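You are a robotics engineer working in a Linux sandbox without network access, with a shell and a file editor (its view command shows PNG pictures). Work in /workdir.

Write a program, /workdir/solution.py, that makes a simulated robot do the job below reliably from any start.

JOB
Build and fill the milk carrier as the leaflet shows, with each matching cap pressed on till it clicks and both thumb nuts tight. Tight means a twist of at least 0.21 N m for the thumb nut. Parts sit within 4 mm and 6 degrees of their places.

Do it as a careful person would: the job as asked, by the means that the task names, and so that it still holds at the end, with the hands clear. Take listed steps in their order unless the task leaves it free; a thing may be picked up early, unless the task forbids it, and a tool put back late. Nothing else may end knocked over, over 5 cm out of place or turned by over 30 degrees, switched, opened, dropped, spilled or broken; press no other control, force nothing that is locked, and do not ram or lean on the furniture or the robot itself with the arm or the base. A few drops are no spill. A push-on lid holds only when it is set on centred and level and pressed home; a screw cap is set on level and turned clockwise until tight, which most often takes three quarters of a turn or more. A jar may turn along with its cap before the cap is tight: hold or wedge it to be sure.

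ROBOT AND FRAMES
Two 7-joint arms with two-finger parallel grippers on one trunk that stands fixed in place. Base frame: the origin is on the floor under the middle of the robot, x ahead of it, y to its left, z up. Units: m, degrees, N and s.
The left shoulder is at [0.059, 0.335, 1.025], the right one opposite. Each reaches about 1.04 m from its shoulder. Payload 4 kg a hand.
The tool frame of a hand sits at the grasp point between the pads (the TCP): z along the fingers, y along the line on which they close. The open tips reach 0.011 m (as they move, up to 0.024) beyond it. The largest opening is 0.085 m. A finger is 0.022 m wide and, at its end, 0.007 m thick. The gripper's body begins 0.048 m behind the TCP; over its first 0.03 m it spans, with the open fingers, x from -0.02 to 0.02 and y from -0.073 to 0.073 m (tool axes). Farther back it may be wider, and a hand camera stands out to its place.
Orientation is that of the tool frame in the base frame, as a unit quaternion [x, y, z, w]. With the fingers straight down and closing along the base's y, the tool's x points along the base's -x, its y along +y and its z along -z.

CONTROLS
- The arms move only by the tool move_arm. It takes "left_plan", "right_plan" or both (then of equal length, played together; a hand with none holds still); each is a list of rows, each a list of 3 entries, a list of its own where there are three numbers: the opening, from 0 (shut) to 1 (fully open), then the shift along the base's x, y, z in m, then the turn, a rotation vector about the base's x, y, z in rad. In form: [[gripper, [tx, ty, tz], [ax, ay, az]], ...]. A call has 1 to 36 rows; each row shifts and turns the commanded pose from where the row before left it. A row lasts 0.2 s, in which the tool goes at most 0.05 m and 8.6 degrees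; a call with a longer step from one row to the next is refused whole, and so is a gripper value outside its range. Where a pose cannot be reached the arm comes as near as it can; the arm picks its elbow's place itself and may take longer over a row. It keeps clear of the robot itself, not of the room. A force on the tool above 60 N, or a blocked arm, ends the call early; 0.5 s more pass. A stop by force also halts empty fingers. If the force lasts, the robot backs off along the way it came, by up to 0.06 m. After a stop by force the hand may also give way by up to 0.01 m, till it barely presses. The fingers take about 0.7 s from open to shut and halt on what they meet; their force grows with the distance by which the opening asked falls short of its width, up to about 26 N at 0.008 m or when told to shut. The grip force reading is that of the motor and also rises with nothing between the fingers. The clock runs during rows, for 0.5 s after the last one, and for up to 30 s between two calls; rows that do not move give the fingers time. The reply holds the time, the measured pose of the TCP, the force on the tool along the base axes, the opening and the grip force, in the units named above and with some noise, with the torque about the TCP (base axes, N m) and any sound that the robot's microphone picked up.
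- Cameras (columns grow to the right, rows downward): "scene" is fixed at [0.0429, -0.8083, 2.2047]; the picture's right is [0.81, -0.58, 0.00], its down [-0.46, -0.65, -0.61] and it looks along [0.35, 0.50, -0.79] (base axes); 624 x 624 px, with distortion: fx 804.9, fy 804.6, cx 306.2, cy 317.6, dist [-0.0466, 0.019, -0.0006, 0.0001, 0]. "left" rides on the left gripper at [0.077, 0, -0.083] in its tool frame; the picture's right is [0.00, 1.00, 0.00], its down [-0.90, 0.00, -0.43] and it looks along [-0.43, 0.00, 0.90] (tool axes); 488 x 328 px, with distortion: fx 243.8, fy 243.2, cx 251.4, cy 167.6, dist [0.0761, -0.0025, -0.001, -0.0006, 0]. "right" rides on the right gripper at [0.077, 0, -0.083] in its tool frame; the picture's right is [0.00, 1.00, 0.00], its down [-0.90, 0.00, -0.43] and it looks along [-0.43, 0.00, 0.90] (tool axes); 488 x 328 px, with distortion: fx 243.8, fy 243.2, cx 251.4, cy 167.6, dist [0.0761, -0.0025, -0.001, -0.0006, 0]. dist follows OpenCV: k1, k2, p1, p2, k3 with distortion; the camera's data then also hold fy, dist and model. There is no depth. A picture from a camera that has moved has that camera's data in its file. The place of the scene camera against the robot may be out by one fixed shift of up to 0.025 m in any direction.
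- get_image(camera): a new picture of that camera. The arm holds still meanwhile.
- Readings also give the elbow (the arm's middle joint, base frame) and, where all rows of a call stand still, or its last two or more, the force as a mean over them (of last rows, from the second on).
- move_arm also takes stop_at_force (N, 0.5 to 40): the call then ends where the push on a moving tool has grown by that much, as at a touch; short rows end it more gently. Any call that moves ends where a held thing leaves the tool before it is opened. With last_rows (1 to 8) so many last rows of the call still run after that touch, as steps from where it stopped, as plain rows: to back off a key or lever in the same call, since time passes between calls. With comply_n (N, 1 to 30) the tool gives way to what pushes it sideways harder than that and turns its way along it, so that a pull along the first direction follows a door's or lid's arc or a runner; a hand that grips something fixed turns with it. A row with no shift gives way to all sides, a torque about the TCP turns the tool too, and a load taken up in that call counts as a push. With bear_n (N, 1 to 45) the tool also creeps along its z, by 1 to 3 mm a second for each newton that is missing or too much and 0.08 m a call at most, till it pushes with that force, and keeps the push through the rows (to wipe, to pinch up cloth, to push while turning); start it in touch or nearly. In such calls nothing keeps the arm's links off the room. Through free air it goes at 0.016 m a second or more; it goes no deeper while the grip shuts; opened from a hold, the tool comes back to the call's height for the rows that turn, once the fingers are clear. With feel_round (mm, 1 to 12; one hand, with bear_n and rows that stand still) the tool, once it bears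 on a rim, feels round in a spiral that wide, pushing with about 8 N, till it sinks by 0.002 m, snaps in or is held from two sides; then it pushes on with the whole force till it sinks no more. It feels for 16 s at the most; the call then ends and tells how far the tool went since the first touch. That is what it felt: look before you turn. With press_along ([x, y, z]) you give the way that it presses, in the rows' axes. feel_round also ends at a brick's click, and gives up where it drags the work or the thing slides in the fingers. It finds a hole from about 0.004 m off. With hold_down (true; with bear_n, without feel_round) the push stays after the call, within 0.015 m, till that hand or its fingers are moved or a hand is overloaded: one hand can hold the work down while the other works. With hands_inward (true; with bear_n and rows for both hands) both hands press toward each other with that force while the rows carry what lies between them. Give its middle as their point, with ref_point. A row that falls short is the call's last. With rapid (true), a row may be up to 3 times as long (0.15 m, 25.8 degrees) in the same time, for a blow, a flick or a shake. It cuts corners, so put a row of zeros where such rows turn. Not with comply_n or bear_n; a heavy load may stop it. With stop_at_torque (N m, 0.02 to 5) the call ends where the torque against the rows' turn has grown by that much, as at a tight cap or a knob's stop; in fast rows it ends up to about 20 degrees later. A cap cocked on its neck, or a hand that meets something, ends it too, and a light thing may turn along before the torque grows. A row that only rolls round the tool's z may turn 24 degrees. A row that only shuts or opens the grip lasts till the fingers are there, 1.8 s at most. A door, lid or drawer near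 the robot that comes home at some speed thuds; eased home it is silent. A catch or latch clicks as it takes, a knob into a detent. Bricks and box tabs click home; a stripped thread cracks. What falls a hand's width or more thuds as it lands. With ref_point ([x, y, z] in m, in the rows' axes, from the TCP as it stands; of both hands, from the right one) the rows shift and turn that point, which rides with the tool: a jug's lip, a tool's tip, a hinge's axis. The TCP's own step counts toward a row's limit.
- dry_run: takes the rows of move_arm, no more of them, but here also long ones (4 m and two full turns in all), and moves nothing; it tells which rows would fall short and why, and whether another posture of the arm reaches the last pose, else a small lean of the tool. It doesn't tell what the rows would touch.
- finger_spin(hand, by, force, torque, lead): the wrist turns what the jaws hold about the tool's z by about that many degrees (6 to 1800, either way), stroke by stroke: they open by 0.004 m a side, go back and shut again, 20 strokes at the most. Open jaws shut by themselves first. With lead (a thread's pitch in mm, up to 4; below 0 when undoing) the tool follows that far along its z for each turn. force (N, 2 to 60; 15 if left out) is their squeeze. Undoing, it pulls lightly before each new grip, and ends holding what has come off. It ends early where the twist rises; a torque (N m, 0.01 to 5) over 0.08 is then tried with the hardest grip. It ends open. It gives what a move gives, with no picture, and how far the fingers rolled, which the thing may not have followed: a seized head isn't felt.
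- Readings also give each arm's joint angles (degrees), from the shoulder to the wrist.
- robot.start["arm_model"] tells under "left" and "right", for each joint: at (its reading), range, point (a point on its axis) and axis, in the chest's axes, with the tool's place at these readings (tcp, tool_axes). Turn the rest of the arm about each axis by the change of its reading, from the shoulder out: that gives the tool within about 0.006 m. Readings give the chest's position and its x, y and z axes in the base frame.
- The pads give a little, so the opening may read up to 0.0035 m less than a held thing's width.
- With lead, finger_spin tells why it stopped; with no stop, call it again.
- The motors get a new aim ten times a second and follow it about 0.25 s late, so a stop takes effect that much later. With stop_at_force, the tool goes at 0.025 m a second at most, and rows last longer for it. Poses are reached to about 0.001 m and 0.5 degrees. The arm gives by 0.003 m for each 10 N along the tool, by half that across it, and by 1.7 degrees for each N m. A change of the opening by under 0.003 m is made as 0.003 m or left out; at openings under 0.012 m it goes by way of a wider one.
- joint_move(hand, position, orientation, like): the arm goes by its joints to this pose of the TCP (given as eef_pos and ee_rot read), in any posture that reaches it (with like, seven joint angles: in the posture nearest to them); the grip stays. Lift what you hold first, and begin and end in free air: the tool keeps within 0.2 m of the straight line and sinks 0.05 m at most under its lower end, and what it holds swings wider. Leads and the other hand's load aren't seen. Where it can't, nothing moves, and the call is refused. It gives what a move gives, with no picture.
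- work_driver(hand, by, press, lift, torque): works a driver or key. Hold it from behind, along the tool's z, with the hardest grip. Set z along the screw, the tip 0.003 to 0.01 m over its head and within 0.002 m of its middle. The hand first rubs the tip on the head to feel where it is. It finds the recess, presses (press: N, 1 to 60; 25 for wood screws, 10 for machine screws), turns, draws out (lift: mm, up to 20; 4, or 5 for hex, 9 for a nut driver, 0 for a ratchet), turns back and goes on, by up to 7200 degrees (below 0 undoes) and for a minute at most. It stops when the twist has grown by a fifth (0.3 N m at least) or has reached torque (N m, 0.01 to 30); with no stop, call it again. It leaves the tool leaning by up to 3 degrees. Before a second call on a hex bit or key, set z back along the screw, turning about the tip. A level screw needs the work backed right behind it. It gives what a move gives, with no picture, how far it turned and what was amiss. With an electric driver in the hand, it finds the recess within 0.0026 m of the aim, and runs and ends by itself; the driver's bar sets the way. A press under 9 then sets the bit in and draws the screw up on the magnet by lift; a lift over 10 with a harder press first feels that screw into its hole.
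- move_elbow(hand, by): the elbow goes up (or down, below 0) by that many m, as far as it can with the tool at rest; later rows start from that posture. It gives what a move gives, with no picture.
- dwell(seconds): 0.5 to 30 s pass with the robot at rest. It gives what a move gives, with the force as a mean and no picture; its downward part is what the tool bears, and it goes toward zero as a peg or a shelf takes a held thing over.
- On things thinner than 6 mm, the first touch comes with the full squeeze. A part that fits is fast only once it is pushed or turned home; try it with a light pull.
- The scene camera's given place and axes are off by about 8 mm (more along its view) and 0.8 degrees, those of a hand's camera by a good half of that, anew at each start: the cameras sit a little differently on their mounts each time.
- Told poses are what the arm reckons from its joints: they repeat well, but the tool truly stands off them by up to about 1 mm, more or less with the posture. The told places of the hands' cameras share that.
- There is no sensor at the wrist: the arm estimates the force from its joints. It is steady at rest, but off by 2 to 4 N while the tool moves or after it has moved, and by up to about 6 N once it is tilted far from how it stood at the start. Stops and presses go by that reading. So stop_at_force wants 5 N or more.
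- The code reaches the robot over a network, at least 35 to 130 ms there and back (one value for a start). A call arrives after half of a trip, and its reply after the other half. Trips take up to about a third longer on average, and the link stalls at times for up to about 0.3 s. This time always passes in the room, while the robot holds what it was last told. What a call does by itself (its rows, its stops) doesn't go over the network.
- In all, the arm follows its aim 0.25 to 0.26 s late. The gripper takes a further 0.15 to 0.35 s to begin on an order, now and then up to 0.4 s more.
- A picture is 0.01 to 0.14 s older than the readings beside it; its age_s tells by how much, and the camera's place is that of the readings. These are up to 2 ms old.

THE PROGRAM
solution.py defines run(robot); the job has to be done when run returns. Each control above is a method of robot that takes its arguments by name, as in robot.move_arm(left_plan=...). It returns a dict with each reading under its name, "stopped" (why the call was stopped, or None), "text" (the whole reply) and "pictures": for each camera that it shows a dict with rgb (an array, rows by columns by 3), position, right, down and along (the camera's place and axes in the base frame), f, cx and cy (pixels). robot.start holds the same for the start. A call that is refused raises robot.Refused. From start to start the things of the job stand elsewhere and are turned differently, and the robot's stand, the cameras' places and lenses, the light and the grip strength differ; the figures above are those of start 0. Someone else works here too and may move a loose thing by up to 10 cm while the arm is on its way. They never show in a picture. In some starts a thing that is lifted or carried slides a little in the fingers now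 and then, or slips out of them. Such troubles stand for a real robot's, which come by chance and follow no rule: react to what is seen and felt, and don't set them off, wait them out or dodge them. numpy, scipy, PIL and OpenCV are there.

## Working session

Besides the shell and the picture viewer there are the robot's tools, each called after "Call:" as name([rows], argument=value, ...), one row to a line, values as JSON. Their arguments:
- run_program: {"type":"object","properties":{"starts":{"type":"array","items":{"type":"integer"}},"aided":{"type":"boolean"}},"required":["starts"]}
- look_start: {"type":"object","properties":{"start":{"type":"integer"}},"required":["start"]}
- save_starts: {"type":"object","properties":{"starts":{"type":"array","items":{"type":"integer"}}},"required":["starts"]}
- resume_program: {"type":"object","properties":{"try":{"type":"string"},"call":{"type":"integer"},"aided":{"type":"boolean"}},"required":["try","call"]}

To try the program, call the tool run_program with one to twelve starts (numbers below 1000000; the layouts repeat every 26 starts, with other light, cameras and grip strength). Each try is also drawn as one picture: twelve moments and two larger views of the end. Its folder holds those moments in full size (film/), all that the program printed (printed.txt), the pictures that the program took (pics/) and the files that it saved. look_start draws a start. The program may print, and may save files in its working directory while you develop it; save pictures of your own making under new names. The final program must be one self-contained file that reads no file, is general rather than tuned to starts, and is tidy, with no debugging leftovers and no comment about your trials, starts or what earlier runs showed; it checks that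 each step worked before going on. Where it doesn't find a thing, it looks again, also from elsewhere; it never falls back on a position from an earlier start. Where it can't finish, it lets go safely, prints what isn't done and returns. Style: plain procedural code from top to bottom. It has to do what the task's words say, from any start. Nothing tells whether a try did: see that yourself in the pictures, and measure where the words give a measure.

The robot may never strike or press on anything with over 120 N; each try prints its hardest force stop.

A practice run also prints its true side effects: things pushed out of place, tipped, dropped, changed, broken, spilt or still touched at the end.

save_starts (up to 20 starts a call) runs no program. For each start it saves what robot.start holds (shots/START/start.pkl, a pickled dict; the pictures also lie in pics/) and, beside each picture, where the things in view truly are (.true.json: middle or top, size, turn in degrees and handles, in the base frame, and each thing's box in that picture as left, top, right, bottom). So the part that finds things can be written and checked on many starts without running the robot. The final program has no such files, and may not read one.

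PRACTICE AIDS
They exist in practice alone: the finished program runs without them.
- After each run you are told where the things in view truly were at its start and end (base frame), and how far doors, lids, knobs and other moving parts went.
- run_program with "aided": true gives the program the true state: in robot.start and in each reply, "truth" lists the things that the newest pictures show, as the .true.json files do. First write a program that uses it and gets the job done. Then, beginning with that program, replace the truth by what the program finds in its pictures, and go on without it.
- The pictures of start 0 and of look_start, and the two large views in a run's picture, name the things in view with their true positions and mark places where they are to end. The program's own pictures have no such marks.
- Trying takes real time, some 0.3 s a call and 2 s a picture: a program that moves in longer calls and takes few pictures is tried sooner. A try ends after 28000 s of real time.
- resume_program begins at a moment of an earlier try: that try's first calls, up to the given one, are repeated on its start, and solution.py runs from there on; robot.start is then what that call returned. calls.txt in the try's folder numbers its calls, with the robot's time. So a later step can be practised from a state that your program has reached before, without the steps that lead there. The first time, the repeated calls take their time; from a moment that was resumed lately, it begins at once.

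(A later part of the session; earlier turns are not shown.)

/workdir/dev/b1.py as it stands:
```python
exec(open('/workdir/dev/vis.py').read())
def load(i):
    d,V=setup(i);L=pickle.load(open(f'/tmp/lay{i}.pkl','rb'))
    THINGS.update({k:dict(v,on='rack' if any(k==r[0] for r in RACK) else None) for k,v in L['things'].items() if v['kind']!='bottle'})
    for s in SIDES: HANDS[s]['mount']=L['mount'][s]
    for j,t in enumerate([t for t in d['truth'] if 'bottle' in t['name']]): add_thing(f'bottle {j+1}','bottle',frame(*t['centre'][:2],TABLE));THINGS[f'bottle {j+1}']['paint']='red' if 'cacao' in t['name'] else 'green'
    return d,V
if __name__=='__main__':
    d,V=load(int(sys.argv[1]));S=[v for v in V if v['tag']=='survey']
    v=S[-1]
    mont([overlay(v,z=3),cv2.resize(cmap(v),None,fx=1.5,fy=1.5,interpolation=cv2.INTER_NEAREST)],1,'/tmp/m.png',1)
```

View /workdir/runs/044_start203/film.png

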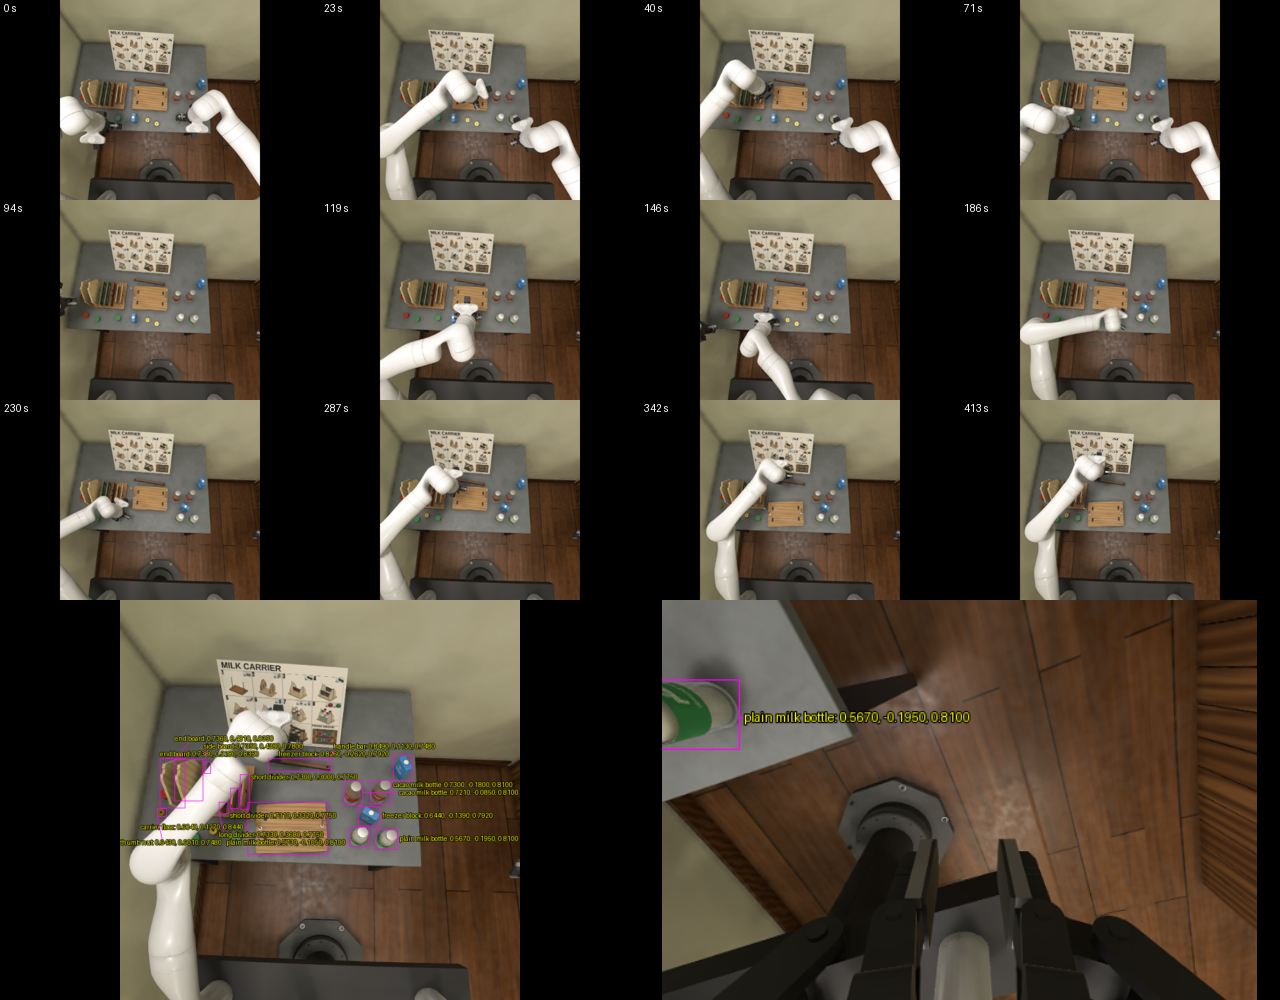

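```bash
cd /workdir; cat src/a_base.py
```

```text
"""Build the milk carrier, fill it, cap the bottles and screw the handle on.

Things are modelled as boxes and edges. Colours find them, their edges give their exact
places, and every move is checked against the boxes before it is made.
Lengths are in metres and angles in radians. A "frame" is a 4 x 4 pose. A "pose" of a hand is
(x, y, z, twist, lean about x, lean about y), where twist is the heading of its camera side.
"""
import itertools
from collections import namedtuple

import cv2
import numpy as np
from scipy.optimize import least_squares
from scipy.sparse import csr_matrix
from scipy.sparse.csgraph import dijkstra
from scipy.spatial import cKDTree
from scipy.spatial.transform import Rotation

DEG = np.pi / 180
TABLE, TABLE_WIDTH = 0.74, 1.0
SIDES = ("left", "right")
DOWN = np.diag([1.0, -1.0, -1.0, 1.0])
UP = np.array([0, 0, 1.0, 0, 0, 0])
NOTHING = np.zeros((0, 4, 4))
WIDEST = 0.085
WRIST, UPPER_ARM, FOREARM = 0.3097, 0.4208, 0.3143
CAMERA_AT = np.array([0.077, 0.0, -0.083])
CAMERA_AXES = np.array([[0, 1, 0], [-0.9027, 0, -0.4303], [-0.4303, 0, 0.9027]]).T

DICE = np.random.default_rng(1)
STATE = {}   # the robot and its last reply
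HANDS = {}   # for each hand: shoulder, aim, opening, camera mount, what it holds and how
THINGS = {}  # for each thing found: its kind and its frame


class Trouble(Exception):
    """A step could not be done."""


class Blocked(Trouble):
    """There is no clear way to a pose."""


class Dropped(Trouble):
    """A thing has left the fingers; the arguments are its name and the hand."""


# ---------------------------------------------------------------- geometry

def frame(x=0.0, y=0.0, z=0.0, yaw=0.0, tilt=(0.0, 0.0)):
    result = np.eye(4)
    result[:3, :3] = cv2.Rodrigues(np.array([0.0, 0.0, yaw]))[0] @ cv2.Rodrigues(np.array([*tilt, 0.0], float))[0]
    result[:3, 3] = x, y, z
    return result


def frames_at(turns, places=0.0):
    result = np.tile(np.eye(4), (len(turns), 1, 1))
    result[:, :3, :3], result[:, :3, 3] = turns.as_matrix(), places
    return result


def random_frames(places):
    return frames_at(Rotation.from_quat(DICE.normal(size=(len(places), 4))), places)


def placed(where, points):
    return np.asarray(points) @ where[:3, :3].T + where[:3, 3]


def yaw_of(where):
    return np.arctan2(where[1, 0], where[0, 0])


def wrapped(angle, period=2 * np.pi):
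    return (angle + period / 2) % period - period / 2


def unit(vectors):
    return vectors / (np.linalg.norm(vectors, axis=-1, keepdims=True) + 1e-12)


def box(x0, x1, y0, y1, z0, z1):
    """A box as a matrix whose columns are its three half axes and its middle."""
    result = np.diag([abs(x1 - x0) / 2, abs(y1 - y0) / 2, abs(z1 - z0) / 2, 1.0])
    result[:3, 3] = (x0 + x1) / 2, (y0 + y1) / 2, (z0 + z1) / 2
    return result


def beam(start, end, across):
    """A box from start to end with the half axis `across` and a third one of across[3]."""
    result = np.eye(4)
    along = (np.array(end) - start) / 2
    result[:3] = np.column_stack([along, across[:3], unit(np.cross(along, across[:3])) * across[3], along + start])
    return result


def cylinder(radius, z0, z1):
    return [frame(yaw=k * 45 * DEG) @ box(-0.96 * radius, 0.96 * radius, -0.4 * radius, 0.4 * radius, z0, z1)
            for k in range(4)]


def gaps(moving, fixed, far=0.03):
    """For each set of boxes in `moving`, its least distance from the `fixed` boxes, up to `far`."""
    result = np.full(len(moving), far)
    if not len(fixed):
        return result
    apart = np.abs(moving[:, :, None, :3, 3] - fixed[:, :3, 3])
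    apart -= np.abs(moving[:, :, None, :3, :3]).sum(-1) + np.abs(fixed[:, :3, :3]).sum(-1)
    k, i, j = np.nonzero(apart.max(-1) < far)
    a, b = moving[k, i, :3], fixed[j, :3]
    rows_a, rows_b = a[:, :, :3].transpose(0, 2, 1), b[:, :, :3].transpose(0, 2, 1)
    crossed = np.cross(unit(rows_a)[:, :, None], unit(rows_b)[:, None]).reshape(-1, 9, 3)
    axes = unit(np.concatenate([rows_a, rows_b, crossed + 1e-9], 1))
    gap = np.abs(axes @ (a - b)[:, :, 3:])[..., 0] - np.abs(axes @ a[:, :, :3]).sum(2) - np.abs(axes @ b[:, :, :3]).sum(2)
    np.minimum.at(result, k, gap.max(1))
    return result


def clear_of(points, boxes):
    """How far each point lies outside all the boxes."""
    result = np.ones(len(points))
    for each in boxes:
        result = np.minimum(result, (np.abs((points - each[:3, 3]) @ unit(each[:3, :3].T).T) - np.linalg.norm(each[:3, :3], axis=0)).max(1))
    return result


def lowest_of(boxes):
    return (boxes[..., 2, 3] - np.abs(boxes[..., 2, :3]).sum(-1)).min(-1)


def hidden(eye, points, boxes, slack=0.0015):
    """Which points a box hides from the eye."""
    if not len(boxes):
        return np.zeros(len(points), bool)
    inverse = np.linalg.inv(boxes)
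    start = inverse[:, :3, :3] @ eye + inverse[:, :3, 3]
    step = np.einsum("bij,pj->pbi", inverse[:, :3, :3], points - eye) + 1e-12
    near, far = (-np.sign(step) - start) / step, (np.sign(step) - start) / step
    through = np.minimum(far.min(2), 1) - np.maximum(near.max(2), 0)
    return through.max(1) * np.linalg.norm(points - eye, axis=1) > slack


# ---------------------------------------------------------------- the hands

def tip_of(opening):
    """How far the finger tips reach beyond the TCP."""
    return np.sqrt(0.0602 ** 2 - (opening / 2 - 0.0047) ** 2) - 0.0358


def hand_boxes(opening):
    tip, half, swing = tip_of(opening), opening / 2, 0.8 * (1 - opening / WIDEST) - 0.119
    boxes = [box(-0.02, 0.02, -0.045, 0.045, -0.08, -0.048), box(-0.0375, 0.0375, -0.044, 0.044, -0.14, -0.075),
             box(-0.056, -0.03, -0.025, 0.025, -0.118, -0.08), box(0.03, 0.1, -0.016, 0.016, -0.118, -0.08),
             box(-0.047, 0.083, -0.047, 0.047, -0.175, -0.133), box(-0.046, 0.046, -0.046, 0.046, -0.36, -0.175)]
    for s in (-1, 1):
        knuckle = np.array([0, s * (0.0306 + 0.0317 * np.cos(swing)), -0.083 + 0.0317 * np.sin(swing)])
        boxes += [box(-0.011, 0.011, s * half, s * (half + 0.008), tip - 0.038, tip),
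                  box(-0.009, 0.009, s * half, s * (half + 0.0145), tip - 0.038, tip - 0.008),
                  box(-0.0195, 0.0195, s * (half + 0.001), s * (half + 0.031), tip - 0.06, tip - 0.038),
                  beam([0, s * (half + 0.025), tip - 0.048], knuckle, [0.0195, 0, 0, 0.0075]),
                  box(-0.0195, 0.0195, s * 0.03, knuckle[1] + s * 0.0075, -0.095, knuckle[2] + 0.007)]
    return np.array(boxes)


def frames_of(poses):
    poses = np.atleast_2d(poses)
    turn = Rotation.from_rotvec(poses[:, 3:4] * [0, 0, 1]) * Rotation.from_rotvec(poses[:, [4, 5, 5]] * [1, 1, 0])
    return frames_at(turn, poses[:, :3]) @ DOWN


def frame_of(pose):
    return frames_of(pose)[0]


def azimuth(side, point):
    away = np.asarray(point)[..., :2] - HANDS[side]["shoulder"][:2]
    return np.arctan2(away[..., 1], away[..., 0])


def poses_of(side, frames, twist_near=None):
    """The poses for tool frames, with the twist that keeps the last joint nearest to its middle."""
    frames = np.reshape(frames, (-1, 4, 4))
    turn = Rotation.from_matrix((frames @ DOWN)[:, :3, :3])
    near = azimuth(side, frames[:, :3, 3] - WRIST * frames[:, :3, 2]) if twist_near is None else twist_near
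    twist = near + wrapped(2 * np.arctan2(*turn.as_quat().T[2:]) - near)
    lean = (Rotation.from_rotvec(-twist[:, None] * [0, 0, 1]) * turn).as_rotvec()
    return np.column_stack([frames[:, :3, 3], twist, lean[:, :2]])


def pose_of(side, where, twist_near=None):
    return poses_of(side, where, twist_near)[0]


def other(side):
    return SIDES[side == "left"]


def parking(side):
    heading = HANDS[side]["heading"]
    return np.array([*(HANDS[side]["shoulder"][:2] + 0.41 * np.array([np.cos(heading), np.sin(heading)])), 1.04, heading, 0, 0])


def limits(side, poses):
    """With the elbow on top, the margins of the wrist's distances from its shoulder, the other arm and the trunk, of the upper arm's rise and of the wrist's joints."""
    poses = np.atleast_2d(poses)
    frames = frames_of(poses)
    across, along = frames[:, :3, 0], frames[:, :3, 2]
    wrist = frames[:, :3, 3] - WRIST * along
    line = wrist - HANDS[side]["shoulder"]
    distance = np.linalg.norm(line, axis=1)
    line = unit(line)
    cosine = np.clip((distance ** 2 + FOREARM ** 2 - UPPER_ARM ** 2) / (2 * distance * FOREARM), -1, 1)[:, None]
    sine, top = np.sqrt(1 - cosine ** 2), unit([0, 0, 1] - line * line[:, 2:])
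    forearm = cosine * line - sine * top
    bend = np.arccos(np.clip((forearm * along).sum(1), -1, 1))
    wring = np.arctan2((np.cross(line, top) * along).sum(1), -((sine * line + cosine * top) * along).sum(1))
    rough = poses[:, 3] - azimuth(side, wrist)
    roll = rough + wrapped(np.arctan2((np.cross(across, forearm) * along).sum(1), (across * forearm).sum(1)) - rough)
    upper = distance[:, None] * line - FOREARM * forearm
    rise = np.arctan2(upper[:, 2], (upper[:, :2] * unit(line[:, :2])).sum(1))
    robot = np.array([parking(other(side))[:2], HANDS[other(side)]["shoulder"][:2], [0, 0]])
    beside = np.linalg.norm(wrist[:, :2] - robot[:, None], axis=2) - [[0.24], [0.28], [0.27]]
    angles = np.array([83 * DEG - rise, 135 * DEG - np.abs(wring), 113 * DEG - bend, bend - 18 * DEG, 167 * DEG - np.abs(roll)])
    return np.vstack([0.727 - distance, distance - 0.35, beside, 0.2 * angles])


def reach(side, poses):
    """How far inside the arm's easy reach the poses lie; below zero they lie outside it."""
    return limits(side, poses).min(0)


def between(poses, step=0.045, turn=8 * DEG):
    """The poses after the first one, with as many put between them as the steps need."""
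    result = []
    for a, b in zip(poses[:-1], poses[1:]):
        count = int(max(1, np.ceil(np.linalg.norm((b - a)[:3]) / step - 1e-6), np.ceil(np.linalg.norm((b - a)[3:]) / turn - 1e-6)))
        while count > 1 and turned(np.linspace(a, b, count + 1)).max() > turn:
            count += 1
        result.extend(np.linspace(a, b, count + 1)[1:])
    return np.array(result)


def gone(poses):
    """The length of the way up to each pose, with turns counted as the way of a point on a part's rim."""
    return np.concatenate([[0], np.cumsum(np.linalg.norm(np.diff(poses, axis=0) * [1, 1, 1, 0.15, 0.15, 0.15], axis=1))])


def evenly(poses, step):
    """Poses at even steps along the way through these, after the first one, starting and ending gently."""
    way = gone(poses)
    times = np.linspace(0, 1, int(way[-1] / step) + 4)
    speeds = np.minimum(np.minimum(times[1:], 1 - times[:-1]) * len(times), 3)
    return np.column_stack([np.interp(np.cumsum(speeds) / speeds.sum() * way[-1], way, values) for values in np.transpose(poses)])


def turns(poses):
    axes = frames_of(poses)[:, :3, :3]
    return Rotation.from_matrix(axes[1:] @ axes[:-1].transpose(0, 2, 1)).as_rotvec()


def turned(poses):
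    return np.linalg.norm(turns(poses), axis=1)


def tool(side):
    """The tool frame as the arm last read it."""
    return frames_at(Rotation.from_quat([reading(side, "ee_rot")]), reading(side, "eef_pos"))[0]


def reading(side, name):
    return np.array(STATE["reply"][side + "_" + name], float)


def read_pose(side):
    roll = HANDS[side]["roll sign"] * reading(side, "joint angles")[6] * DEG
    where = tool(side)
    return pose_of(side, where, azimuth(side, where[:3, 3] - WRIST * where[:3, 2]) + roll)


def linkage(side, angles):
    """For each set of joint angles: the tool's frame, a point on each joint's axis, and these axes."""
    start = STATE["robot"].start
    model, points, axes = start["arm_model"][side], [], []
    where = frames_at(Rotation.from_matrix([np.transpose(start["chest axes"])]), start["chest position"])
    for point, axis, turn in zip(np.array(model["point"]), unit(np.array(model["axis"])), (angles - model["at"]).T * DEG):
        where = where @ frames_at(Rotation.from_rotvec(np.outer(turn, axis)), point)
        points.append(where[:, :3, 3])
        axes.append(where[:, :3, :3] @ axis)
        where = where @ frame(*-point)
    return where @ frames_at(Rotation.from_matrix([np.transpose(model["tool_axes"])]), model["tcp"]), np.stack(points, 1), np.stack(axes, 1)


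def stepped(side, angles, goal, swing=0.0):
    """The joint angles after the least change that brings the tool to the goal, as the arm itself would make it, and a swing of the elbow."""
    where, points, axes = linkage(side, angles)
    rates = np.concatenate([np.cross(axes, where[:, None, :3, 3] - points), axes], 2).transpose(0, 2, 1)
    rates = np.concatenate([rates, np.linalg.svd(rates)[2][:, 6:]], 1)
    turn = Rotation.from_matrix(goal[:3, :3] @ where[:, :3, :3].transpose(0, 2, 1)).as_rotvec()
    error = np.column_stack([(goal - where)[:, :3, 3], turn, swing * np.sign(np.linalg.det(rates))])
    return angles + np.clip(np.linalg.pinv(rates) @ error[..., None] / DEG, -30, 30)[..., 0]


def begin(robot):
    STATE.clear()
    THINGS.clear()
    STATE.update(robot=robot, reply=robot.start, clicks=0, misses=0)
    for side in SIDES:
        model = robot.start["arm_model"][side]
        HANDS[side] = {"shoulder": linkage(side, reading(side, "joint angles")[None])[1][0, 1],
                       "roll sign": -np.sign(np.dot(model["axis"][6], model["tool_axes"][2])),
                       "opening": WIDEST, "mount": np.zeros(6), "holds": None, "hold": None, "grip": np.eye(4)}
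        HANDS[side]["aim"] = read_pose(side)
        HANDS[side]["heading"] = azimuth(side, HANDS[side]["aim"])


def rows_for(side, path):
    """The arm takes rows to four decimals, so they are rounded in such a way that the errors don't add up."""
    grip = float(np.clip(HANDS[side]["opening"] / WIDEST, 0, 1))
    sums = np.hstack([path[:, :3], np.cumsum(np.vstack([np.zeros(3), turns(path)]), axis=0)])
    return [[grip, row[:3], row[3:]] for row in np.diff(sums.round(4), axis=0).round(4).tolist()]


def take_reply(reply):
    STATE["reply"] = reply
    STATE["clicks"] += "snap" in str(reply.get("heard"))
    for side, hand in HANDS.items():
        if hand["holds"]:
            THINGS[hand["holds"]]["at"] = tool(side) @ hand["grip"]
    return reply


def play(paths, **options):
    """Lead each hand along its path of poses. Returns why the arms were stopped, or None."""
    plans = {side: rows_for(side, path) for side, path in paths.items()}
    for first in range(0, max(map(len, plans.values())), 36):
        stopped = take_reply(STATE["robot"].move_arm(**{side + "_plan": rows[first:first + 36] for side, rows in plans.items()}, **options))["stopped"]
        if stopped:
            break
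    for side, path in paths.items():
        error = pose_of(side, tool(side), path[-1, 3]) - path[-1]
        if not stopped and "bear_n" not in options and (np.abs(error).max() > 0.04 or np.linalg.norm(error[:3]) > 0.007):
            stopped = "fell short"
        if stopped and "row's line" in stopped:
            line = np.vstack([path[0], between(path, 0.0002, 0.2 * DEG)])
            HANDS[side]["aim"] = line[np.argmin(np.linalg.norm((line - path[-1] - error) * [1, 1, 1, 0.03, 0.03, 0.03], axis=1))]
        else:
            HANDS[side]["aim"] = read_pose(side) if stopped or "bear_n" in options else path[-1]
    return stopped


def move(side, *poses, step=0.045, turn=8 * DEG, rest=0, opening=None, **options):
    """Go through the poses in straight lines and rest for some rows. Returns why the arm was stopped, or None."""
    hand = HANDS[side]
    if opening is not None:
        hand["opening"] = opening
    path = np.array([hand["aim"], *between([hand["aim"], *poses], step, turn)])
    return play({side: np.concatenate([path, np.tile(path[-1], (rest if poses else max(rest, 1), 1))])}, **options)
```

```bash
cd /workdir; cat dev/sim.py; cat dev/tidyview.py; cat dev/seq.py
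```

```text
# kinematic simulator: python3 dev/sim.py first last [seed]
import sys
ARGS=sys.argv[1:];__name__='sim'
exec(open('/workdir/dev/b1.py').read())
import traceback,os
NOTES=[];COUNT={};REAL={k:globals()[k] for k in ('tool','reading','read_pose')}
def tool(side): return frame_of(HANDS[side]['aim'])
def reading(side,name): return np.array(HANDS[side]['opening']) if name=='opening' else Q[side].copy()
Q={};WORST={}
def note_posture(side):
    q=Q[side];_,p,a=linkage(side,q[None])
    for k,v in (('wall',-placed(np.linalg.inv(STATE['wall']),p[0,3])[1]*100),('j6',q[5]),('j2',q[1]),('-j6',-q[5]),('-j7',-abs(q[6])),('-j5',-abs(q[4])),('-sw',-abs(a[0,3,2])*100)): WORST[k]=min(WORST.get(k,999),round(v))
def track(side,path):
    for g in frames_of(between(path,0.023,4*DEG)):
        q=Q[side][None];n=(stepped(side,q,linkage(side,q)[0][0],DEG)-q)[0];beyond=Q[side]-np.clip(Q[side],-155,155)
        Q[side]=stepped(side,q,g,-np.clip(n@beyond*0.6,-5,5)*DEG)[0];note_posture(side)
class FakeRobot:
    class Refused(Exception): pass
    def __init__(s,start): s.start=start
    def joint_move(s,hand,like,position,orientation):
        q=np.array([like])
        for _ in range(2): q=stepped(hand,q,tool(hand))
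        mid=np.linalg.norm((linkage(hand,(q+Q[hand])/2)[0][0]-tool(hand))[:3,3]);WORST['-dev']=min(WORST.get('-dev',0),-round(mid*1000,1))
        if os.environ.get('W'): print('  swing',hand,COUNT.get('now'),HANDS[hand]['holds'],Q[hand].round().astype(int).tolist(),q[0].round().astype(int).tolist(),'%.3f %.3f'%tuple(comfort(hand,np.vstack([Q[hand],q]))),'room %.3f'%room(HANDS[hand]['aim'],outline_of(hand),obstacles(hand))[0])
        Q[hand]=q[0];note_posture(hand);COUNT['jm']=COUNT.get('jm',0)+1;return {'stopped':None}
def take_reply(r): return r
def read_pose(side): return HANDS[side]['aim'].copy()
def play(paths,**o):
    for side,path in paths.items():
        hand=HANDS[side];n0=len(NOTES);fine=np.vstack([path[0],between(path,0.01,4*DEG)])
        r=reach(side,fine).min()
        if r<-0.008 and len(paths)==1 and COUNT.get('live'): NOTES.append(f"reach{r*1000:.0f}:{COUNT.get('now')}")
        if len(paths)==1 and COUNT.get('live'):
            o=HANDS[other(side)];g=room(fine,hand_boxes(hand['hold'].width if hand['holds'] else hand['opening']),frame_of(o['aim'])@hand_boxes(o['hold'].width if o['holds'] else o['opening'])).min()
            if g<0.001 and hand['opening']>0: NOTES.append(f'hands{g*1000:.0f}')
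        if COUNT.get('live') and hand['opening']>0 or hand['holds']:
            g=room(fine,hand_boxes(hand['hold'].width if hand['holds'] else hand['opening']),boxes_but(hand['holds'],COUNT.get('now'),'floor')).min()
            if g<-0.0015: NOTES.append(f"hit{g*1000:.0f}:{COUNT.get('now')}")
        if os.environ.get('V') and len(NOTES)>n0: print(NOTES[-1],side,[f.name for f in traceback.extract_stack()][-7:-1],path[0].round(2),path[-1].round(2),limits(side,fine).min(1).round(2),[n for n in THINGS if n!=hand['holds'] and room(fine,outline_of(side),boxes_of([n])).min()<0])
        hand['aim']=path[-1];track(side,path);COUNT['calls']=COUNT.get('calls',0)+1
        if hand['holds']: THINGS[hand['holds']]['at']=tool(side)@hand['grip']
    COUNT['rows']=COUNT.get('rows',0)+max(map(len,paths.values()))
def snap(c): return {}
def locate(*a): return True
def is_other_way_up(*a): return False
def refresh(v): return False
def look_at_load(*a): pass
def find_fallen(n): NOTES.append('FF')
def is_held(s): return True
if os.environ.get('OFF'):
    def mind_elbow(s,p): return 36
def press_on(side,seat): lower(side,seat,0);return True
def push_home(side,seat): lower(side,seat,0);return True
def spin(side,name,*a): HANDS[side].update(holds=None,opening=0.042);THINGS[name]['at']=frame(z=-0.002)@THINGS[name]['at'];return True
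def wrap(name,before):
    f=globals()[name]
    def g(*a,**k): before(*a,**k);return f(*a,**k)
    globals()[name]=g
def _take(n,c):
    COUNT['now']=n
    if c['merit']<0.004: NOTES.append(f"low{c['merit']*1000:.0f}:{n}")
    if c['hold'].turns==(90,): NOTES.append('across')
wrap('take',_take)
def _close(side,at):
    asides=np.array([0,-0.005,0.005]);free=gaps((at@[frame(a) for a in asides])[:,None]@hand_boxes(HANDS[side]['opening']),boxes_but('table'),0.0035)
    if np.argmax(free-0.2*np.abs(asides)): NOTES.append(f"SIDLE:{COUNT.get('now')}:{(free*1000).round(1).tolist()}".replace(' ',''))
wrap('close_on',_close)
def look_at_swing(*a): pass
wrap('set_aside',lambda n,*a,**k:NOTES.append('A'+str(k.get('depth',''))+':'+n.replace(' ','')))
wrap('shift_floor',lambda *a:NOTES.append('F'))
wrap('tighten',lambda n:COUNT.update(now=n))
_cs=choose_slide
def choose_slide(*a):
    COUNT['now']='bar 1';r=_cs(*a)
    if r: NOTES.append('rake' if r[-1] else 'PUSH')
    return r
_lr=low_route;ROUTES=[]
def low_route(side,goal):
    t=time.process_time();r=_lr(side,goal);COUNT['lrt']=max(COUNT.get('lrt',0),time.process_time()-t)
    if r is None: NOTES.append('HIGH:'+HANDS[side]['holds'].replace(' ',''))
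    else:
        g=HANDS[side]['grip'];p=evenly(r,0.016);ROUTES.append((HANDS[side]['holds'],frames_of(p)@g,lowest(p,g@model_of(HANDS[side]['holds'])['boxes'])-TABLE,{n:dict(t) for n,t in THINGS.items()}))
    return r
def scatter(seed):
    rng=np.random.default_rng(seed);T=THINGS['table']['at']
    for n in rng.permutation(loose_things())[:int(ARGS[3]) if len(ARGS)>3 else 2]:
        old=THINGS[n]['at']
        for _ in range(100):
            d=rng.uniform(0.04,0.1)*np.exp(2j*np.pi*rng.random())
            THINGS[n]['at']=frame(d.real,d.imag)@old@frame(yaw=rng.uniform(-.4,.4))
            b=np.linalg.inv(T)@boxes_of([n])[0]
            if gaps(boxes_of([n])[None],np.concatenate([boxes_but(n,'table'),boxes_of(['table'])[:1]]))[0]>0.015 and b[0,3]-abs(b[0,:3]).sum()>0.02 and b[0,3]<0.42 and min(np.linalg.norm((THINGS[n]['at'][:3,3]-HANDS[s]['shoulder'])[:2]) for s in SIDES)<max(0.8,min(np.linalg.norm((old[:3,3]-HANDS[s]['shoulder'])[:2]) for s in SIDES)): break
        else: THINGS[n]['at']=old
def start(i,seed=None):
    fake={k:globals()[k] for k in REAL};globals().update(REAL);d,V=load(i);globals().update(fake);NOTES.clear();COUNT.clear()
    m=THINGS['floor']['at'][:3,3];T=THINGS['table']['at']
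    STATE.update(ceiling=CRUISE,survey=[v for v in V if v['tag']=='survey'],wall=T,sides=[s for s in SIDES if np.linalg.norm(m-HANDS[s]['shoulder'])<0.92] or by_distance(m)[:1])
    choose_parking(T)
    STATE['robot']=FakeRobot(d['start'])
    for s in SIDES: Q[s]=np.array(d['start'][s+'_joint angles'],float);track(s,np.array([HANDS[s]['aim'],parking(s)]));HANDS[s].update(aim=parking(s),opening=0.0)
    WORST.clear()
    for t in THINGS.values(): t.setdefault('on',None);t.setdefault('doubts',0)
    STATE['misses']=0
    for n in named('cap'):
        if not THINGS[n].get('paint'): THINGS[n]['paint']='red' if [THINGS[m].get('paint') for m in named('cap')].count('red')<2 else 'green'
    if seed is not None: scatter(seed*100+i)
    COUNT['live']=True
if ARGS and ARGS[0]!='-':
  for i in ([int(a) for a in ARGS[0].split(',')] if ',' in ARGS[0] else range(int(ARGS[0]),26,int(ARGS[1]))):
    t=time.process_time();start(i,int(ARGS[2]) if len(ARGS)>2 else None);res='ok'
    for attempt in range(2):
        try:
            if attempt: clear_hands()
            make_room();NOTES.append('|');build();clear_hands();break
        except Trouble as e:
            res='TROUBLE';NOTES.append(f'<{e} @{COUNT.get("now")} {[f.name for f in traceback.extract_tb(sys.exc_info()[2])][-4:]}>')
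            pickle.dump((THINGS,{s:dict(h,hold=None) for s,h in HANDS.items()}),open(f'/tmp/simfail{i}.pkl','wb'))
    print(i,res,f"{time.process_time()-t:.0f}s lr{COUNT.get('lrt',0):.1f}",'calls',COUNT['calls'],'jm',COUNT.get('jm',0),*[f'{k} {v}' for k,v in WORST.items()],'|',' '.join(dict.fromkeys(NOTES)),flush=True)
exec(open('/workdir/dev/off.py').read())
import glob,json
def tv(run,n,opening=0.0):
    f=[f for f in glob.glob(f'/workdir/runs/{run}/pics/{n:03d}_*.png') if 'scene' not in f][0];j=json.load(open(f[:-4]+'.json'));cam=f[:-4].split('_')[-1]
    v={'camera':cam,'image':cv2.imread(f)[:,:,::-1].astype(np.float32),'told':np.eye(4),'lens':(j['f'],j['fy'],j['cx'],j['cy'],*j['dist']),'n':n}
    v['told'][:3]=np.column_stack([j[k] for k in ('right','down','along','position')])
    v['tool']=np.eye(4);v['tool'][:3,:3]=v['told'][:3,:3]@CAMERA_AXES.T;v['tool'][:3,3]=v['told'][:3,3]-v['tool'][:3,:3]@CAMERA_AT
    v['hand']=v['tool']@hand_boxes(opening);v['hand']=v['hand'][6:]
    return v
for s in SIDES: HANDS[s]={'mount':np.zeros(6),'holds':None}
STATE['reply']={}
import glob,cv2,numpy as np,os,sys
run,a,b,cols=sys.argv[1],int(sys.argv[2]),int(sys.argv[3]),int(sys.argv[4])
p=[f for f in sorted(glob.glob(f'/workdir/runs/{run}/pics/*.png')) if 'scene' not in f and a<=int(os.path.basename(f)[:3])<=b]
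w=1980//cols;h=w*328//488;t=[]
for f in p:
    c=cv2.resize(cv2.imread(f),(w,h),interpolation=cv2.INTER_AREA);cv2.putText(c,os.path.basename(f)[:-4],(4,16),0,.5,(0,255,255),2);t.append(c)
t+=[np.zeros_like(t[0])]*(-len(t)%cols)
cv2.imwrite(sys.argv[5],np.vstack([np.hstack(t[k:k+cols]) for k in range(0,len(t),cols)]));print(len(p))
```

```bash
cd /workdir; cat dev/b1.py | head -40; cat src/d_plan.py
```

```text
exec(open('/workdir/dev/vis.py').read())
def load(i):
    d,V=setup(i);L=pickle.load(open(f'/tmp/lay{i}.pkl','rb'))
    THINGS.update({k:dict(v,on='rack' if any(k==r[0] for r in RACK) else None) for k,v in L['things'].items() if v['kind']!='bottle'})
    for s in SIDES: HANDS[s]['mount']=L['mount'][s]
    for j,t in enumerate([t for t in d['truth'] if 'bottle' in t['name']]): add_thing(f'bottle {j+1}','bottle',frame(*t['centre'][:2],TABLE));THINGS[f'bottle {j+1}']['paint']='red' if 'cacao' in t['name'] else 'green'
    return d,V
if __name__=='__main__':
    d,V=load(int(sys.argv[1]));S=[v for v in V if v['tag']=='survey']
    v=S[-1]
    mont([overlay(v,z=3),cv2.resize(cmap(v),None,fx=1.5,fy=1.5,interpolation=cv2.INTER_NEAREST)],1,'/tmp/m.png',1)


# ---------------------------------------------------------------- planning

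# A way to hold a thing: its width between the pads, the room left on each side of it, the height of the finger tips on it,
# the places along it, the hand's leans and its turns against the thing, how far it is lifted straight up,
# the frame on the thing in which all this is measured, and how awkward the hold is.
Hold = namedtuple("Hold", "width spare height places leans turns lift face cost", defaults=((0,), range(-40, 46, 5), (0,), 0.012, np.eye(4), 0.0))
HOLDS = {"end board": [Hold(0.01, 0.004, height, (-0.034, -0.029, -0.024, 0.024, 0.029, 0.034), range(-30, 31, 3), (0, 180), 0.024, cost=cost)
                       for height, cost in ((0.112, 0), (0.124, 0.002), (0.133, 0.009))],
         "long divider": [Hold(0.012, 0.004, 0.037, (-0.045, -0.012, -0.006, 0, 0.006, 0.012, 0.045), range(-30, 31, 3), lift=0.022)],
         "side board": [Hold(0.008, 0.004, 0.04, np.arange(-0.04, 0.041, 0.01), lift=0.022)],
         "short divider": [Hold(0.006, 0.003, 0.03, (-0.03, -0.024, 0.024, 0.03), lift=0.022)],
         "block": [Hold(0.026, 0.006, 0.074), Hold(0.053, 0.005, 0.078, turns=(90,))],
         "bottle": [Hold(0.033, 0.007, 0.121)],
         "cap": [Hold(0.04, 0.007, 0.002)],
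         "nut": [Hold(0.028, 0.007, 0.002)],
         "bar": [Hold(0.017, 0.004, 0.002, np.arange(-0.06, 0.061, 0.02))],
         "floor": [Hold(0.006, 0.01, ROD_TOP - 0.022, turns=(0, 30, -30))]}
# The parts by which a thing that has fallen over can be pinched, and along which of its axes.
PINCHES = {of_kind: [(KINDS[of_kind]["boxes"][0], axis) for axis in "yz"] for of_kind in PLAIN}
PINCHES.update({"end board": [(box(-0.04, 0.04, -0.005, 0.005, 0.079, 0.16), "y"), (box(-0.083, 0.083, -0.005, 0.011, 0, 0.071), "y"),
                              (box(-0.063, 0.063, 0.005, 0.011, 0, 0.071), "z")]
                + [(box(x - 0.0115, x + 0.0115, -0.005, 0.005, -0.026, 0), "x") for x in (-0.04, 0.04)],
                "block": [(box(-0.0265, 0.0265, -0.013, 0.013, 0, 0.098), axis) for axis in "yx"],
                "bottle": [(box(-0.009, 0.009, -0.027, 0.027, 0.02, 0.09), "y")],
                "cap": [(box(-0.009, 0.009, -0.02, 0.02, 0, 0.016), "y"), (box(-0.02, 0.02, -0.009, 0.009, 0, 0.016), "z")],
                "nut": [(box(-0.009, 0.009, -0.014, 0.014, 0.006, 0.016), "y"), (box(-0.014, 0.014, -0.007, 0.007, 0, 0.016), "z")]})
CRUISE, HOVER, RAKE = TABLE + 0.16, 0.04, 0.07


def obstacles(side):
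    """The boxes of the things that a hand doesn't hold, and of the other hand."""
    return np.concatenate([boxes_but(HANDS[side]["holds"]), frame_of(HANDS[other(side)]["aim"]) @ outline_of(other(side))])


def outline_of(side):
    """The boxes of a hand and of what it holds, in its tool frame."""
    hand = HANDS[side]
    if not hand["holds"]:
        return hand_boxes(hand["opening"])
    return np.concatenate([hand_boxes(hand["hold"].width), hand["grip"] @ model_of(hand["holds"])["boxes"]])


def room(poses, outline, fixed, far=0.03):
    poses = np.atleast_2d(poses)
    return np.concatenate([[]] + [gaps(frames_of(poses[first:first + 200])[:, None] @ outline, fixed, far) for first in range(0, len(poses), 200)])


def lowest(poses, outline):
    return lowest_of(frames_of(poses)[:, None] @ outline)


def within_reach(side, pose, margin=0.012):
    """The pose, leaned and shifted sideways as little as it takes to bring it well within reach."""
    steps = np.diag([0.01, 0.01, 0, 0, 2 * DEG, 2 * DEG])
    for _ in range(60):
        trials = pose + np.vstack([np.zeros(6), steps, -steps])
        best = np.argmax(np.minimum(limits(side, trials) - margin, 0).sum(0))
        if best == 0:
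            break
        pose = trials[best]
    return pose


def strain(side, path, outline, fixed):
    """By how much a path leaves the arm's reach or comes nearer to things than its ends make it; and the same if it is to get clear of them before it goes sideways."""
    poses = np.vstack([path[0], between(path, 0.012, 4 * DEG)])
    free, inside = room(poses, outline, fixed, 0.02), reach(side, poses)
    gain = 0.04 * gone(poses * [1, 1, 1, 0.3, 0.3, 0.3]) + np.outer([0, 0.4], gone(poses * (1 - UP)))
    needed = np.minimum(np.minimum(free[0] + gain, free[-1] + gain[:, -1:] - gain), 0.02) - 0.002
    return np.maximum(needed - free, 0) + np.maximum(min(inside[0], inside[-1], 0) - 0.001 - inside, 0)


def route(side, goal):
    """The corners of a way to the goal: up above the loose things, across and down again."""
    def cost_of(via):
        return (strain(side, [start, *via, goal], outline, fixed) * [[5], [1]]).sum()

    start, outline, fixed = HANDS[side]["aim"], outline_of(side), obstacles(side)
    corners = np.array([start, (start + goal) / 2, goal])
    if (np.linalg.norm((goal - start)[:2]) < 0.04 or lowest(corners, outline).min() > CRUISE) and cost_of([]) < 0.001:
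        return [goal]
    best, least = None, np.inf
    for height in CRUISE + np.array([0, 0.045, 0.075, 0.11, 0.15]):
        via = corners
        for _ in range(2):
            via = np.array([within_reach(side, pose + UP * max(0, height - low)) for pose, low in zip(via, lowest(via, outline))])
        cost = cost_of(via)
        if cost < least:
            best, least = via, cost
        if least < 0.001:
            break
    for attempt in range(400):
        if least < 0.001 + 0.00005 * attempt:
            break
        via = best + DICE.normal(size=(3, 6)) * [0.02, 0.02, 0.02, 0.15, 0.06, 0.06] * DICE.choice([0, 0, 0.3, 1, 2.5], (3, 1))
        cost = cost_of(via) + 5 * np.maximum(CRUISE - 0.005 - lowest(via[1], outline)[0], 0)
        if cost < least:
            best, least = via, cost
    if strain(side, [start, *best, goal], outline, fixed)[0].max() > 0.004:
        raise Blocked("no clear way for the " + side + " hand")
    return [*best, goal]


def lowered(poses, outline, fixed, needed):
    """The poses at the least heights at which they have the room needed, and how far that is above their heights over the bare table."""
    poses = poses + UP * (TABLE + needed - lowest(poses, outline))[:, None]
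    blocked, rise = np.flatnonzero(room(poses, outline, fixed, needed.max()) < needed), np.zeros(len(poses))
    rise[blocked] = 0.32
    for step in 0.32 / 2 ** np.arange(1, 7):
        rise[blocked] -= step * (room(poses[blocked] + UP * (rise[blocked, None] - step), outline, fixed, needed.max()) >= needed[blocked])
    return poses + UP * rise[:, None], rise


def hazard(places, rise):
    """How badly a thing would fare if it slipped there: worse from high up, worse on top of others, worst near the table's edge."""
    return 1 + 4 * (rise > 0) + rise / 0.04 + (np.maximum(0.11 - from_edge(places), 0) / 0.022) ** 2


def cheapest(places, costs, first, last):
    """The numbers of the nodes on the cheapest way through a grid with these places and costs per length; None if there is none."""
    number = np.arange(costs.size).reshape(costs.shape)
    pairs = [(number[1:], number[:-1]), (number[:, 1:], number[:, :-1]), (number[1:, 1:], number[:-1, :-1]), (number[1:, :-1], number[:-1, 1:])]
    a, b = (np.concatenate([pair[k].ravel() for pair in pairs]) for k in (0, 1))
    weights = np.linalg.norm(places[a] - places[b], axis=1) * (costs.flat[a] + costs.flat[b])
    before = dijkstra(csr_matrix((weights + 1e-9, (a, b)), (costs.size,) * 2), False, last, True)[1]
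    nodes = [first]
    while nodes[-1] not in (last, -9999):
        nodes.append(before[nodes[-1]])
    return nodes if nodes[-1] == last else None


def low_route(side, goal):
    """Poses that lead a loaded hand to the goal as low as is clear, and where it can over the open table; None if there are none."""
    start, outline, fixed = HANDS[side]["aim"], outline_of(side), obstacles(side)
    across = np.array([*unit(np.cross(UP[:3], (goal - start)[:3])), 0, 0, 0])
    grid = np.vstack([start, between([start, goal], 0.02, 6 * DEG)])[:, None] + np.arange(-12, 13)[:, None] * 0.02 * across
    poses, ends = grid.reshape(-1, 6), np.array([start, goal])
    away = np.linalg.norm((poses[:, None] - ends) * [1, 1, 0, 0.1, 0.1, 0.1], axis=2)
    margin = 0.023 + 0.1 * model_of(HANDS[side]["holds"])["radius"]
    poses, rise = lowered(poses, outline, fixed, np.minimum((room(ends, outline, fixed) - 0.001 + 0.3 * away).min(1), margin))
    costs = hazard((frames_of(poses) @ HANDS[side]["grip"])[:, :3, 3], rise) + np.maximum(0.01 - reach(side, poses), 0) * 1000
    nodes = cheapest(poses[:, :3], np.where(rise < 0.32, costs, np.inf).reshape(grid.shape[:2]), 12, len(poses) - 13)
    if nodes is None:
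        return None
    path = np.vstack([start, poses[nodes], goal])
    path[2:-2, :2] = (path[1:-3, :2] + 2 * path[2:-2, :2] + path[3:-1, :2]) / 4
    way = gone(path * [1, 1, 0, 1, 1, 1])
    path[1:-1, 2] = (path[:, 2] - 5 * np.maximum(np.abs(way[1:-1, None] - way) - 0.015, 0)).max(1)
    path[2:-2] = [pose if reach(side, pose)[0] > 0.002 else within_reach(side, pose, 0.003) for pose in path[2:-2]]
    return path if strain(side, path, outline, fixed)[0].max() < 0.006 else None


def tips_at(where, lean, opening):
    """The tool frame with the finger tips at this frame's origin, pointing down and leaning toward its x."""
    return where @ frame(tilt=(0, -lean)) @ DOWN @ frame(z=-tip_of(opening))


def grips_of(hold, leans=None):
    """Tool frames in the thing's own frame, and how awkward each is."""
    frames, costs = [], []
    for turn, place, lean in itertools.product(hold.turns, hold.places, np.array(hold.leans if leans is None else leans) * DEG):
        tips = hold.height + (0.011 if hold.height < 0.01 else 0.004) * abs(np.sin(lean))
        frames.append(tips_at(hold.face @ frame(place, 0, tips, turn * DEG), lean, hold.width))
        costs.append(0.006 * abs(lean - 5 * DEG) + 0.04 * abs(place) + 0.003 * (turn == 90) + hold.cost)
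    return np.array(frames), np.array(costs) + DICE.normal(size=len(costs)) * 0.001 * min(STATE["misses"], 3)


def odd_holds(of_kind):
    """Holds from all sides and at several depths on the parts by which a thing can be pinched, as far as the pads get enough of it between them."""
    holds, leans, boxes = [], np.arange(-45, 46, 15), KINDS[of_kind]["boxes"]
    heart, pad = boxes[:, :3, 3].mean(0), np.mgrid[-0.0105:0.011:0.0015, 0:1, -0.01425:0:0.0015].reshape(3, -1).T
    for (part, axis), quarter in itertools.product(PINCHES[of_kind], range(4)):
        face = {"x": frame(yaw=90 * DEG), "y": frame(), "z": frame(tilt=(90 * DEG, 0))}[axis] @ frame(tilt=(0, quarter * 90 * DEG))
        long, half, high = np.abs(face[:3, :3].T @ part[:3, :3]).sum(1)
        face[:3, 3] = part[:3, 3] - high * face[:3, 2]
        depths = [depth for depth in (0.024, 0.012, 2 * high - 0.002, 2 * high - 0.0035) if depth <= min(0.024, 2 * high + 0.007)]
        places = np.linspace(-1, 1, 2 * int(np.ceil(long / 0.022)) + 1) * (long - (0.012 if high < 0.005 else 0.006)) if long > 0.016 else [0]
        for depth, place, turn in itertools.product(depths, places, (0, 180)):
            unseen = half > 0.01 and placed(np.linalg.inv(face @ frame(place, yaw=turn * DEG)), heart)[0] < -0.03
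            cost = 0.04 * np.linalg.norm(part[:3, 3] - heart) + 0.00009 / min(depth, 2 * high + 0.002) + 0.007 * unseen
            hold = Hold(2 * half, min(0.004, WIDEST / 2 - half), 2 * high - depth, [place], leans[np.abs(leans) < (20 if depth < 0.011 else 50)], [turn], 0.02, face, cost)
            grips = grips_of(hold)[0]
            clear = gaps(grips[:, None] @ hand_boxes(hold.width + 0.004), boxes) > 0.0012
            bitten = (clear_of(np.concatenate([placed(grip @ frame(z=tip_of(hold.width)), pad) for grip in grips]), boxes) < 0).reshape(len(grips), -1).sum(1)
            good = clear & (bitten * 0.0015 ** 2 > 0.00004)
            holds += [hold._replace(leans=hold.leans[good])] * int(good.any())
    return holds


def turns_of(of_kind):
    """The turns about the upright after which a thing looks the same."""
    step = KINDS[of_kind]["symmetry"] or 15 * DEG
    return np.array([frame(yaw=yaw) for yaw in np.arange(0, 2 * np.pi - 0.01, step)])


def backed(where, distance):
    """Tool frames drawn back along their fingers."""
    return where @ frame(z=-distance)


def rate(side, hold, paths, release, fixed):
    """How well a hand can follow each path of tool frames with the thing, and open and draw back at its frame number `release`."""
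    width, spare = hold[:2]
    shape = paths.shape[:-3]
    paths = paths.reshape(-1, *paths.shape[-3:])
    frames = np.concatenate([paths, paths[:, [release]], backed(paths[:, [release]], 0.02), backed(paths[:, [release]], HOVER)], 1)
    poses = poses_of(side, frames).reshape(len(paths), -1, 6)
    inside = reach(side, poses.reshape(-1, 6)).reshape(len(paths), -1).min(1) - (np.ptp(poses[..., 3], axis=1) > np.pi)
    merit, good = np.full(len(paths), -np.inf), np.flatnonzero(inside > 0)
    if len(good):
        free = np.minimum(room(poses[good, :-3].reshape(-1, 6), hand_boxes(width), fixed, 0.01).reshape(len(good), -1).min(1),
                          room(poses[good, -3:].reshape(-1, 6), hand_boxes(width + 2 * spare), fixed, 0.01).reshape(len(good), -1).min(1))
        roll = np.abs(poses[good, 0, 3] - azimuth(side, poses[good, 0]))
        merit[good] = np.where(free > 0.0015, np.minimum(free, 0.007) + 0.25 * np.minimum(inside[good], 0.02) - 0.0006 * roll, -np.inf)
    return merit.reshape(shape)


def plan(of_kind, where, ways, fixed, leans=None, holds=None):
    """The best hand and grip to take a thing and lead it along one of the ways (lists of its frames); None if there is none."""
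    same, best = turns_of(of_kind), None
    ways = np.concatenate([np.array(way) @ same[:, None] for way in ways])
    for side, hold in itertools.product(STATE["sides"], holds or HOLDS[of_kind]):
        grips, costs = grips_of(hold, leans)
        starts = np.array([where, frame(z=hold.lift) @ where]) @ same[:, None]
        taking = rate(side, hold, starts @ grips[:, None, None], 0, fixed)
        useful = np.flatnonzero(np.isfinite(taking.max(1)))
        if len(useful):
            giving = rate(side, hold, ways @ grips[useful, None, None], -1, fixed)
            merit = taking[useful].max(1) + giving.max(1) - costs[useful]
            i = np.argmax(merit)
            if merit[i] > (best["merit"] if best else -np.inf):
                turn = same[np.argmax(taking[useful[i]])]
                best = {"merit": merit[i], "side": side, "hold": hold, "grip": turn @ grips[useful[i]],
                        "way": ways[np.argmax(giving[i])] @ np.linalg.inv(turn)}
    return best


def grasps(of_kind, where, fixed, holds, sides):
    """The grips by which these hands can take a thing there or leave it there, best first; with no place given, all of them."""
    found = []
    for side, hold in itertools.product(sides, holds):
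        grips, costs = grips_of(hold)
        grips = turns_of(of_kind)[:, None] @ grips
        ease = np.zeros(grips.shape[:2]) if where is None else rate(side, hold, np.array([where, frame(z=hold.lift) @ where]) @ grips[:, :, None], 0, fixed)
        found += [{"merit": ease[i, j] - costs[j], "side": side, "hold": hold, "grip": grips[i, j]} for i, j in np.argwhere(np.isfinite(ease))]
    return sorted(found, key=lambda grasp: -grasp["merit"])


def swept_by(grasp):
    """The boxes that a hand fills as it comes wide open to a thing in the other hand, shuts on it and leaves it, in the thing's frame."""
    shut, wide = hand_boxes(grasp["hold"].width), hand_boxes(opened_for(grasp["hold"]))
    return grasp["grip"] @ np.concatenate([shut, wide, frame(z=-HOVER / 2) @ wide, frame(z=-HOVER) @ wide])


def opened_for(hold):
    return min(hold.width + 0.02, WIDEST)


def meeting_costs(frames, giver, taker, start):
    """How awkward and how hazardous it is to pass a thing at each of the frames; infinite where the arms can't."""
    wrists = {grasp["side"]: backed(frames @ grasp["grip"], WRIST)[:, :3, 3] for grasp in (giver, taker)}
    good = ((wrists["left"] - wrists["right"])[:, 1] > 0.28) & (np.minimum(*wrists.values()) > [0.25, -9, TABLE + 0.06]).all(1)
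    costs = hazard(frames[:, :3, 3], 2 * (frames[:, 2, 3] - TABLE))
    for grasp, first, weight in ((giver, pose_of(giver["side"], start @ giver["grip"]), 10), (taker, parking(taker["side"]), 3)):
        poses, drawn = (poses_of(grasp["side"], backed(frames @ grasp["grip"], distance)) for distance in (0, HOVER))
        inside = np.minimum(reach(grasp["side"], poses), reach(grasp["side"], drawn))
        good &= inside > 0.025
        costs += weight * np.linalg.norm((poses - first) * [1, 1, 1, 0.15, 0.15, 0.15], axis=1) - 60 * np.minimum(inside, 0.06)
    return np.where(good, costs, np.inf)


def meeting_place(giver, taker, start, fixed):
    """A frame for a thing, low over the table and not far from its start, at which both hands can hold it; None if there is none."""
    frames = random_frames(DICE.uniform([0.4, -0.5, TABLE + 0.05], [0.85, 0.5, TABLE + 0.32], (40000, 3)))
    boxes = np.concatenate([swept_by(giver), swept_by(taker)])
    for spread in (0.03, 0.02, 0.02, 0.01, 0):
        costs = meeting_costs(frames, giver, taker, start)
        clear = (where for where in frames[np.argsort(costs)[:min(np.isfinite(costs).sum(), 400)]] if gaps((where @ boxes)[None], fixed)[0] > 0.025)
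        best = list(itertools.islice(clear, 6))
        if not best or not spread:
            return best[0] if best else None
        frames = np.array(best + [moved(where, DICE.normal(size=6) * spread * np.repeat([1, 5], 3)) for where in best * 50])


def plan_passes(giver, start, stages, fixed):
    """Grips, one from each stage, by which a held thing is passed from hand to hand, each with the frame at which the hands meet; None if there are none."""
    if not stages:
        return []
    takers = [taker for taker in stages[0] if taker["side"] != giver["side"]]
    takers = [takers[i] for i in sorted(DICE.permutation(len(takers))[:600])]
    takers = (taker for taker in takers if gaps(swept_by(taker)[None], swept_by(giver), 0.003)[0] > 0.0025)
    for taker in itertools.islice(takers, 0, 12, 4):
        meeting = meeting_place(giver, taker, start, fixed)
        rest = None if meeting is None else plan_passes(taker, meeting, stages[1:], fixed)
        if rest is not None:
            return [dict(taker, meeting=meeting), *rest]
    return None


def plan_seating(of_kind, where, seats, floor, fixed):
    """A plan that brings a part to one of the seats. A nut needs an upright hand, to be turned."""
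    ways = [floor @ np.array(way) for seat in seats for way in ways_to(of_kind, seat)]
    return plan(of_kind, where, ways, fixed, (0,) if of_kind == "nut" else None)


def ways_to(of_kind, seat):
    """The ways by which a part goes to its seat, as frames on the carrier's floor."""
    if of_kind == "end board":
        return [[seat @ frame(0, 0.02, 0.055), seat @ frame(z=0.028), seat]]
    if of_kind in ("long divider", "side board"):
        inward = frame(-0.45 * seat[0, 3], 0, 0.1)
        return [[inward @ seat @ frame(yaw=yaw), seat @ frame(z=0.094), seat] for yaw in (-28 * DEG, 28 * DEG)]
    return [[seat @ frame(z={"cap": 0.055, "bar": 0.05, "nut": 0.028}.get(of_kind, 0.094)), seat]]


BOTTLE_SEATS = [(x, y, "red" if x * y > 0 else "green") for x in (-0.0355, 0.0355) for y in (0.0505, -0.0505)]
SEATS = {"end board": [frame(0, -0.091), frame(0, 0.091, yaw=np.pi)],
         "long divider": [frame(yaw=90 * DEG)],
         "side board": [frame(x, yaw=90 * DEG) for x in (0.069, -0.069)],
         "short divider": [frame(0, y) for y in (-0.018, 0.018)],
         "block": [frame(x) for x in (0.0355, -0.0355)],
         "bottle": [frame(x, y) for x, y, _ in BOTTLE_SEATS],
         "cap": [frame(x, y, 0.128) for x, y, _ in BOTTLE_SEATS],
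         "bar": [frame(z=0.16, yaw=90 * DEG)],
         "nut": [frame(0, y, 0.1815) for y in (-ROD, ROD)]}
```

Call:
save_starts(starts=[203])

```text
shots/203: start.pkl, pics/000_scene.true.json, pics/000_right.true.json, pics/000_left.true.json
```

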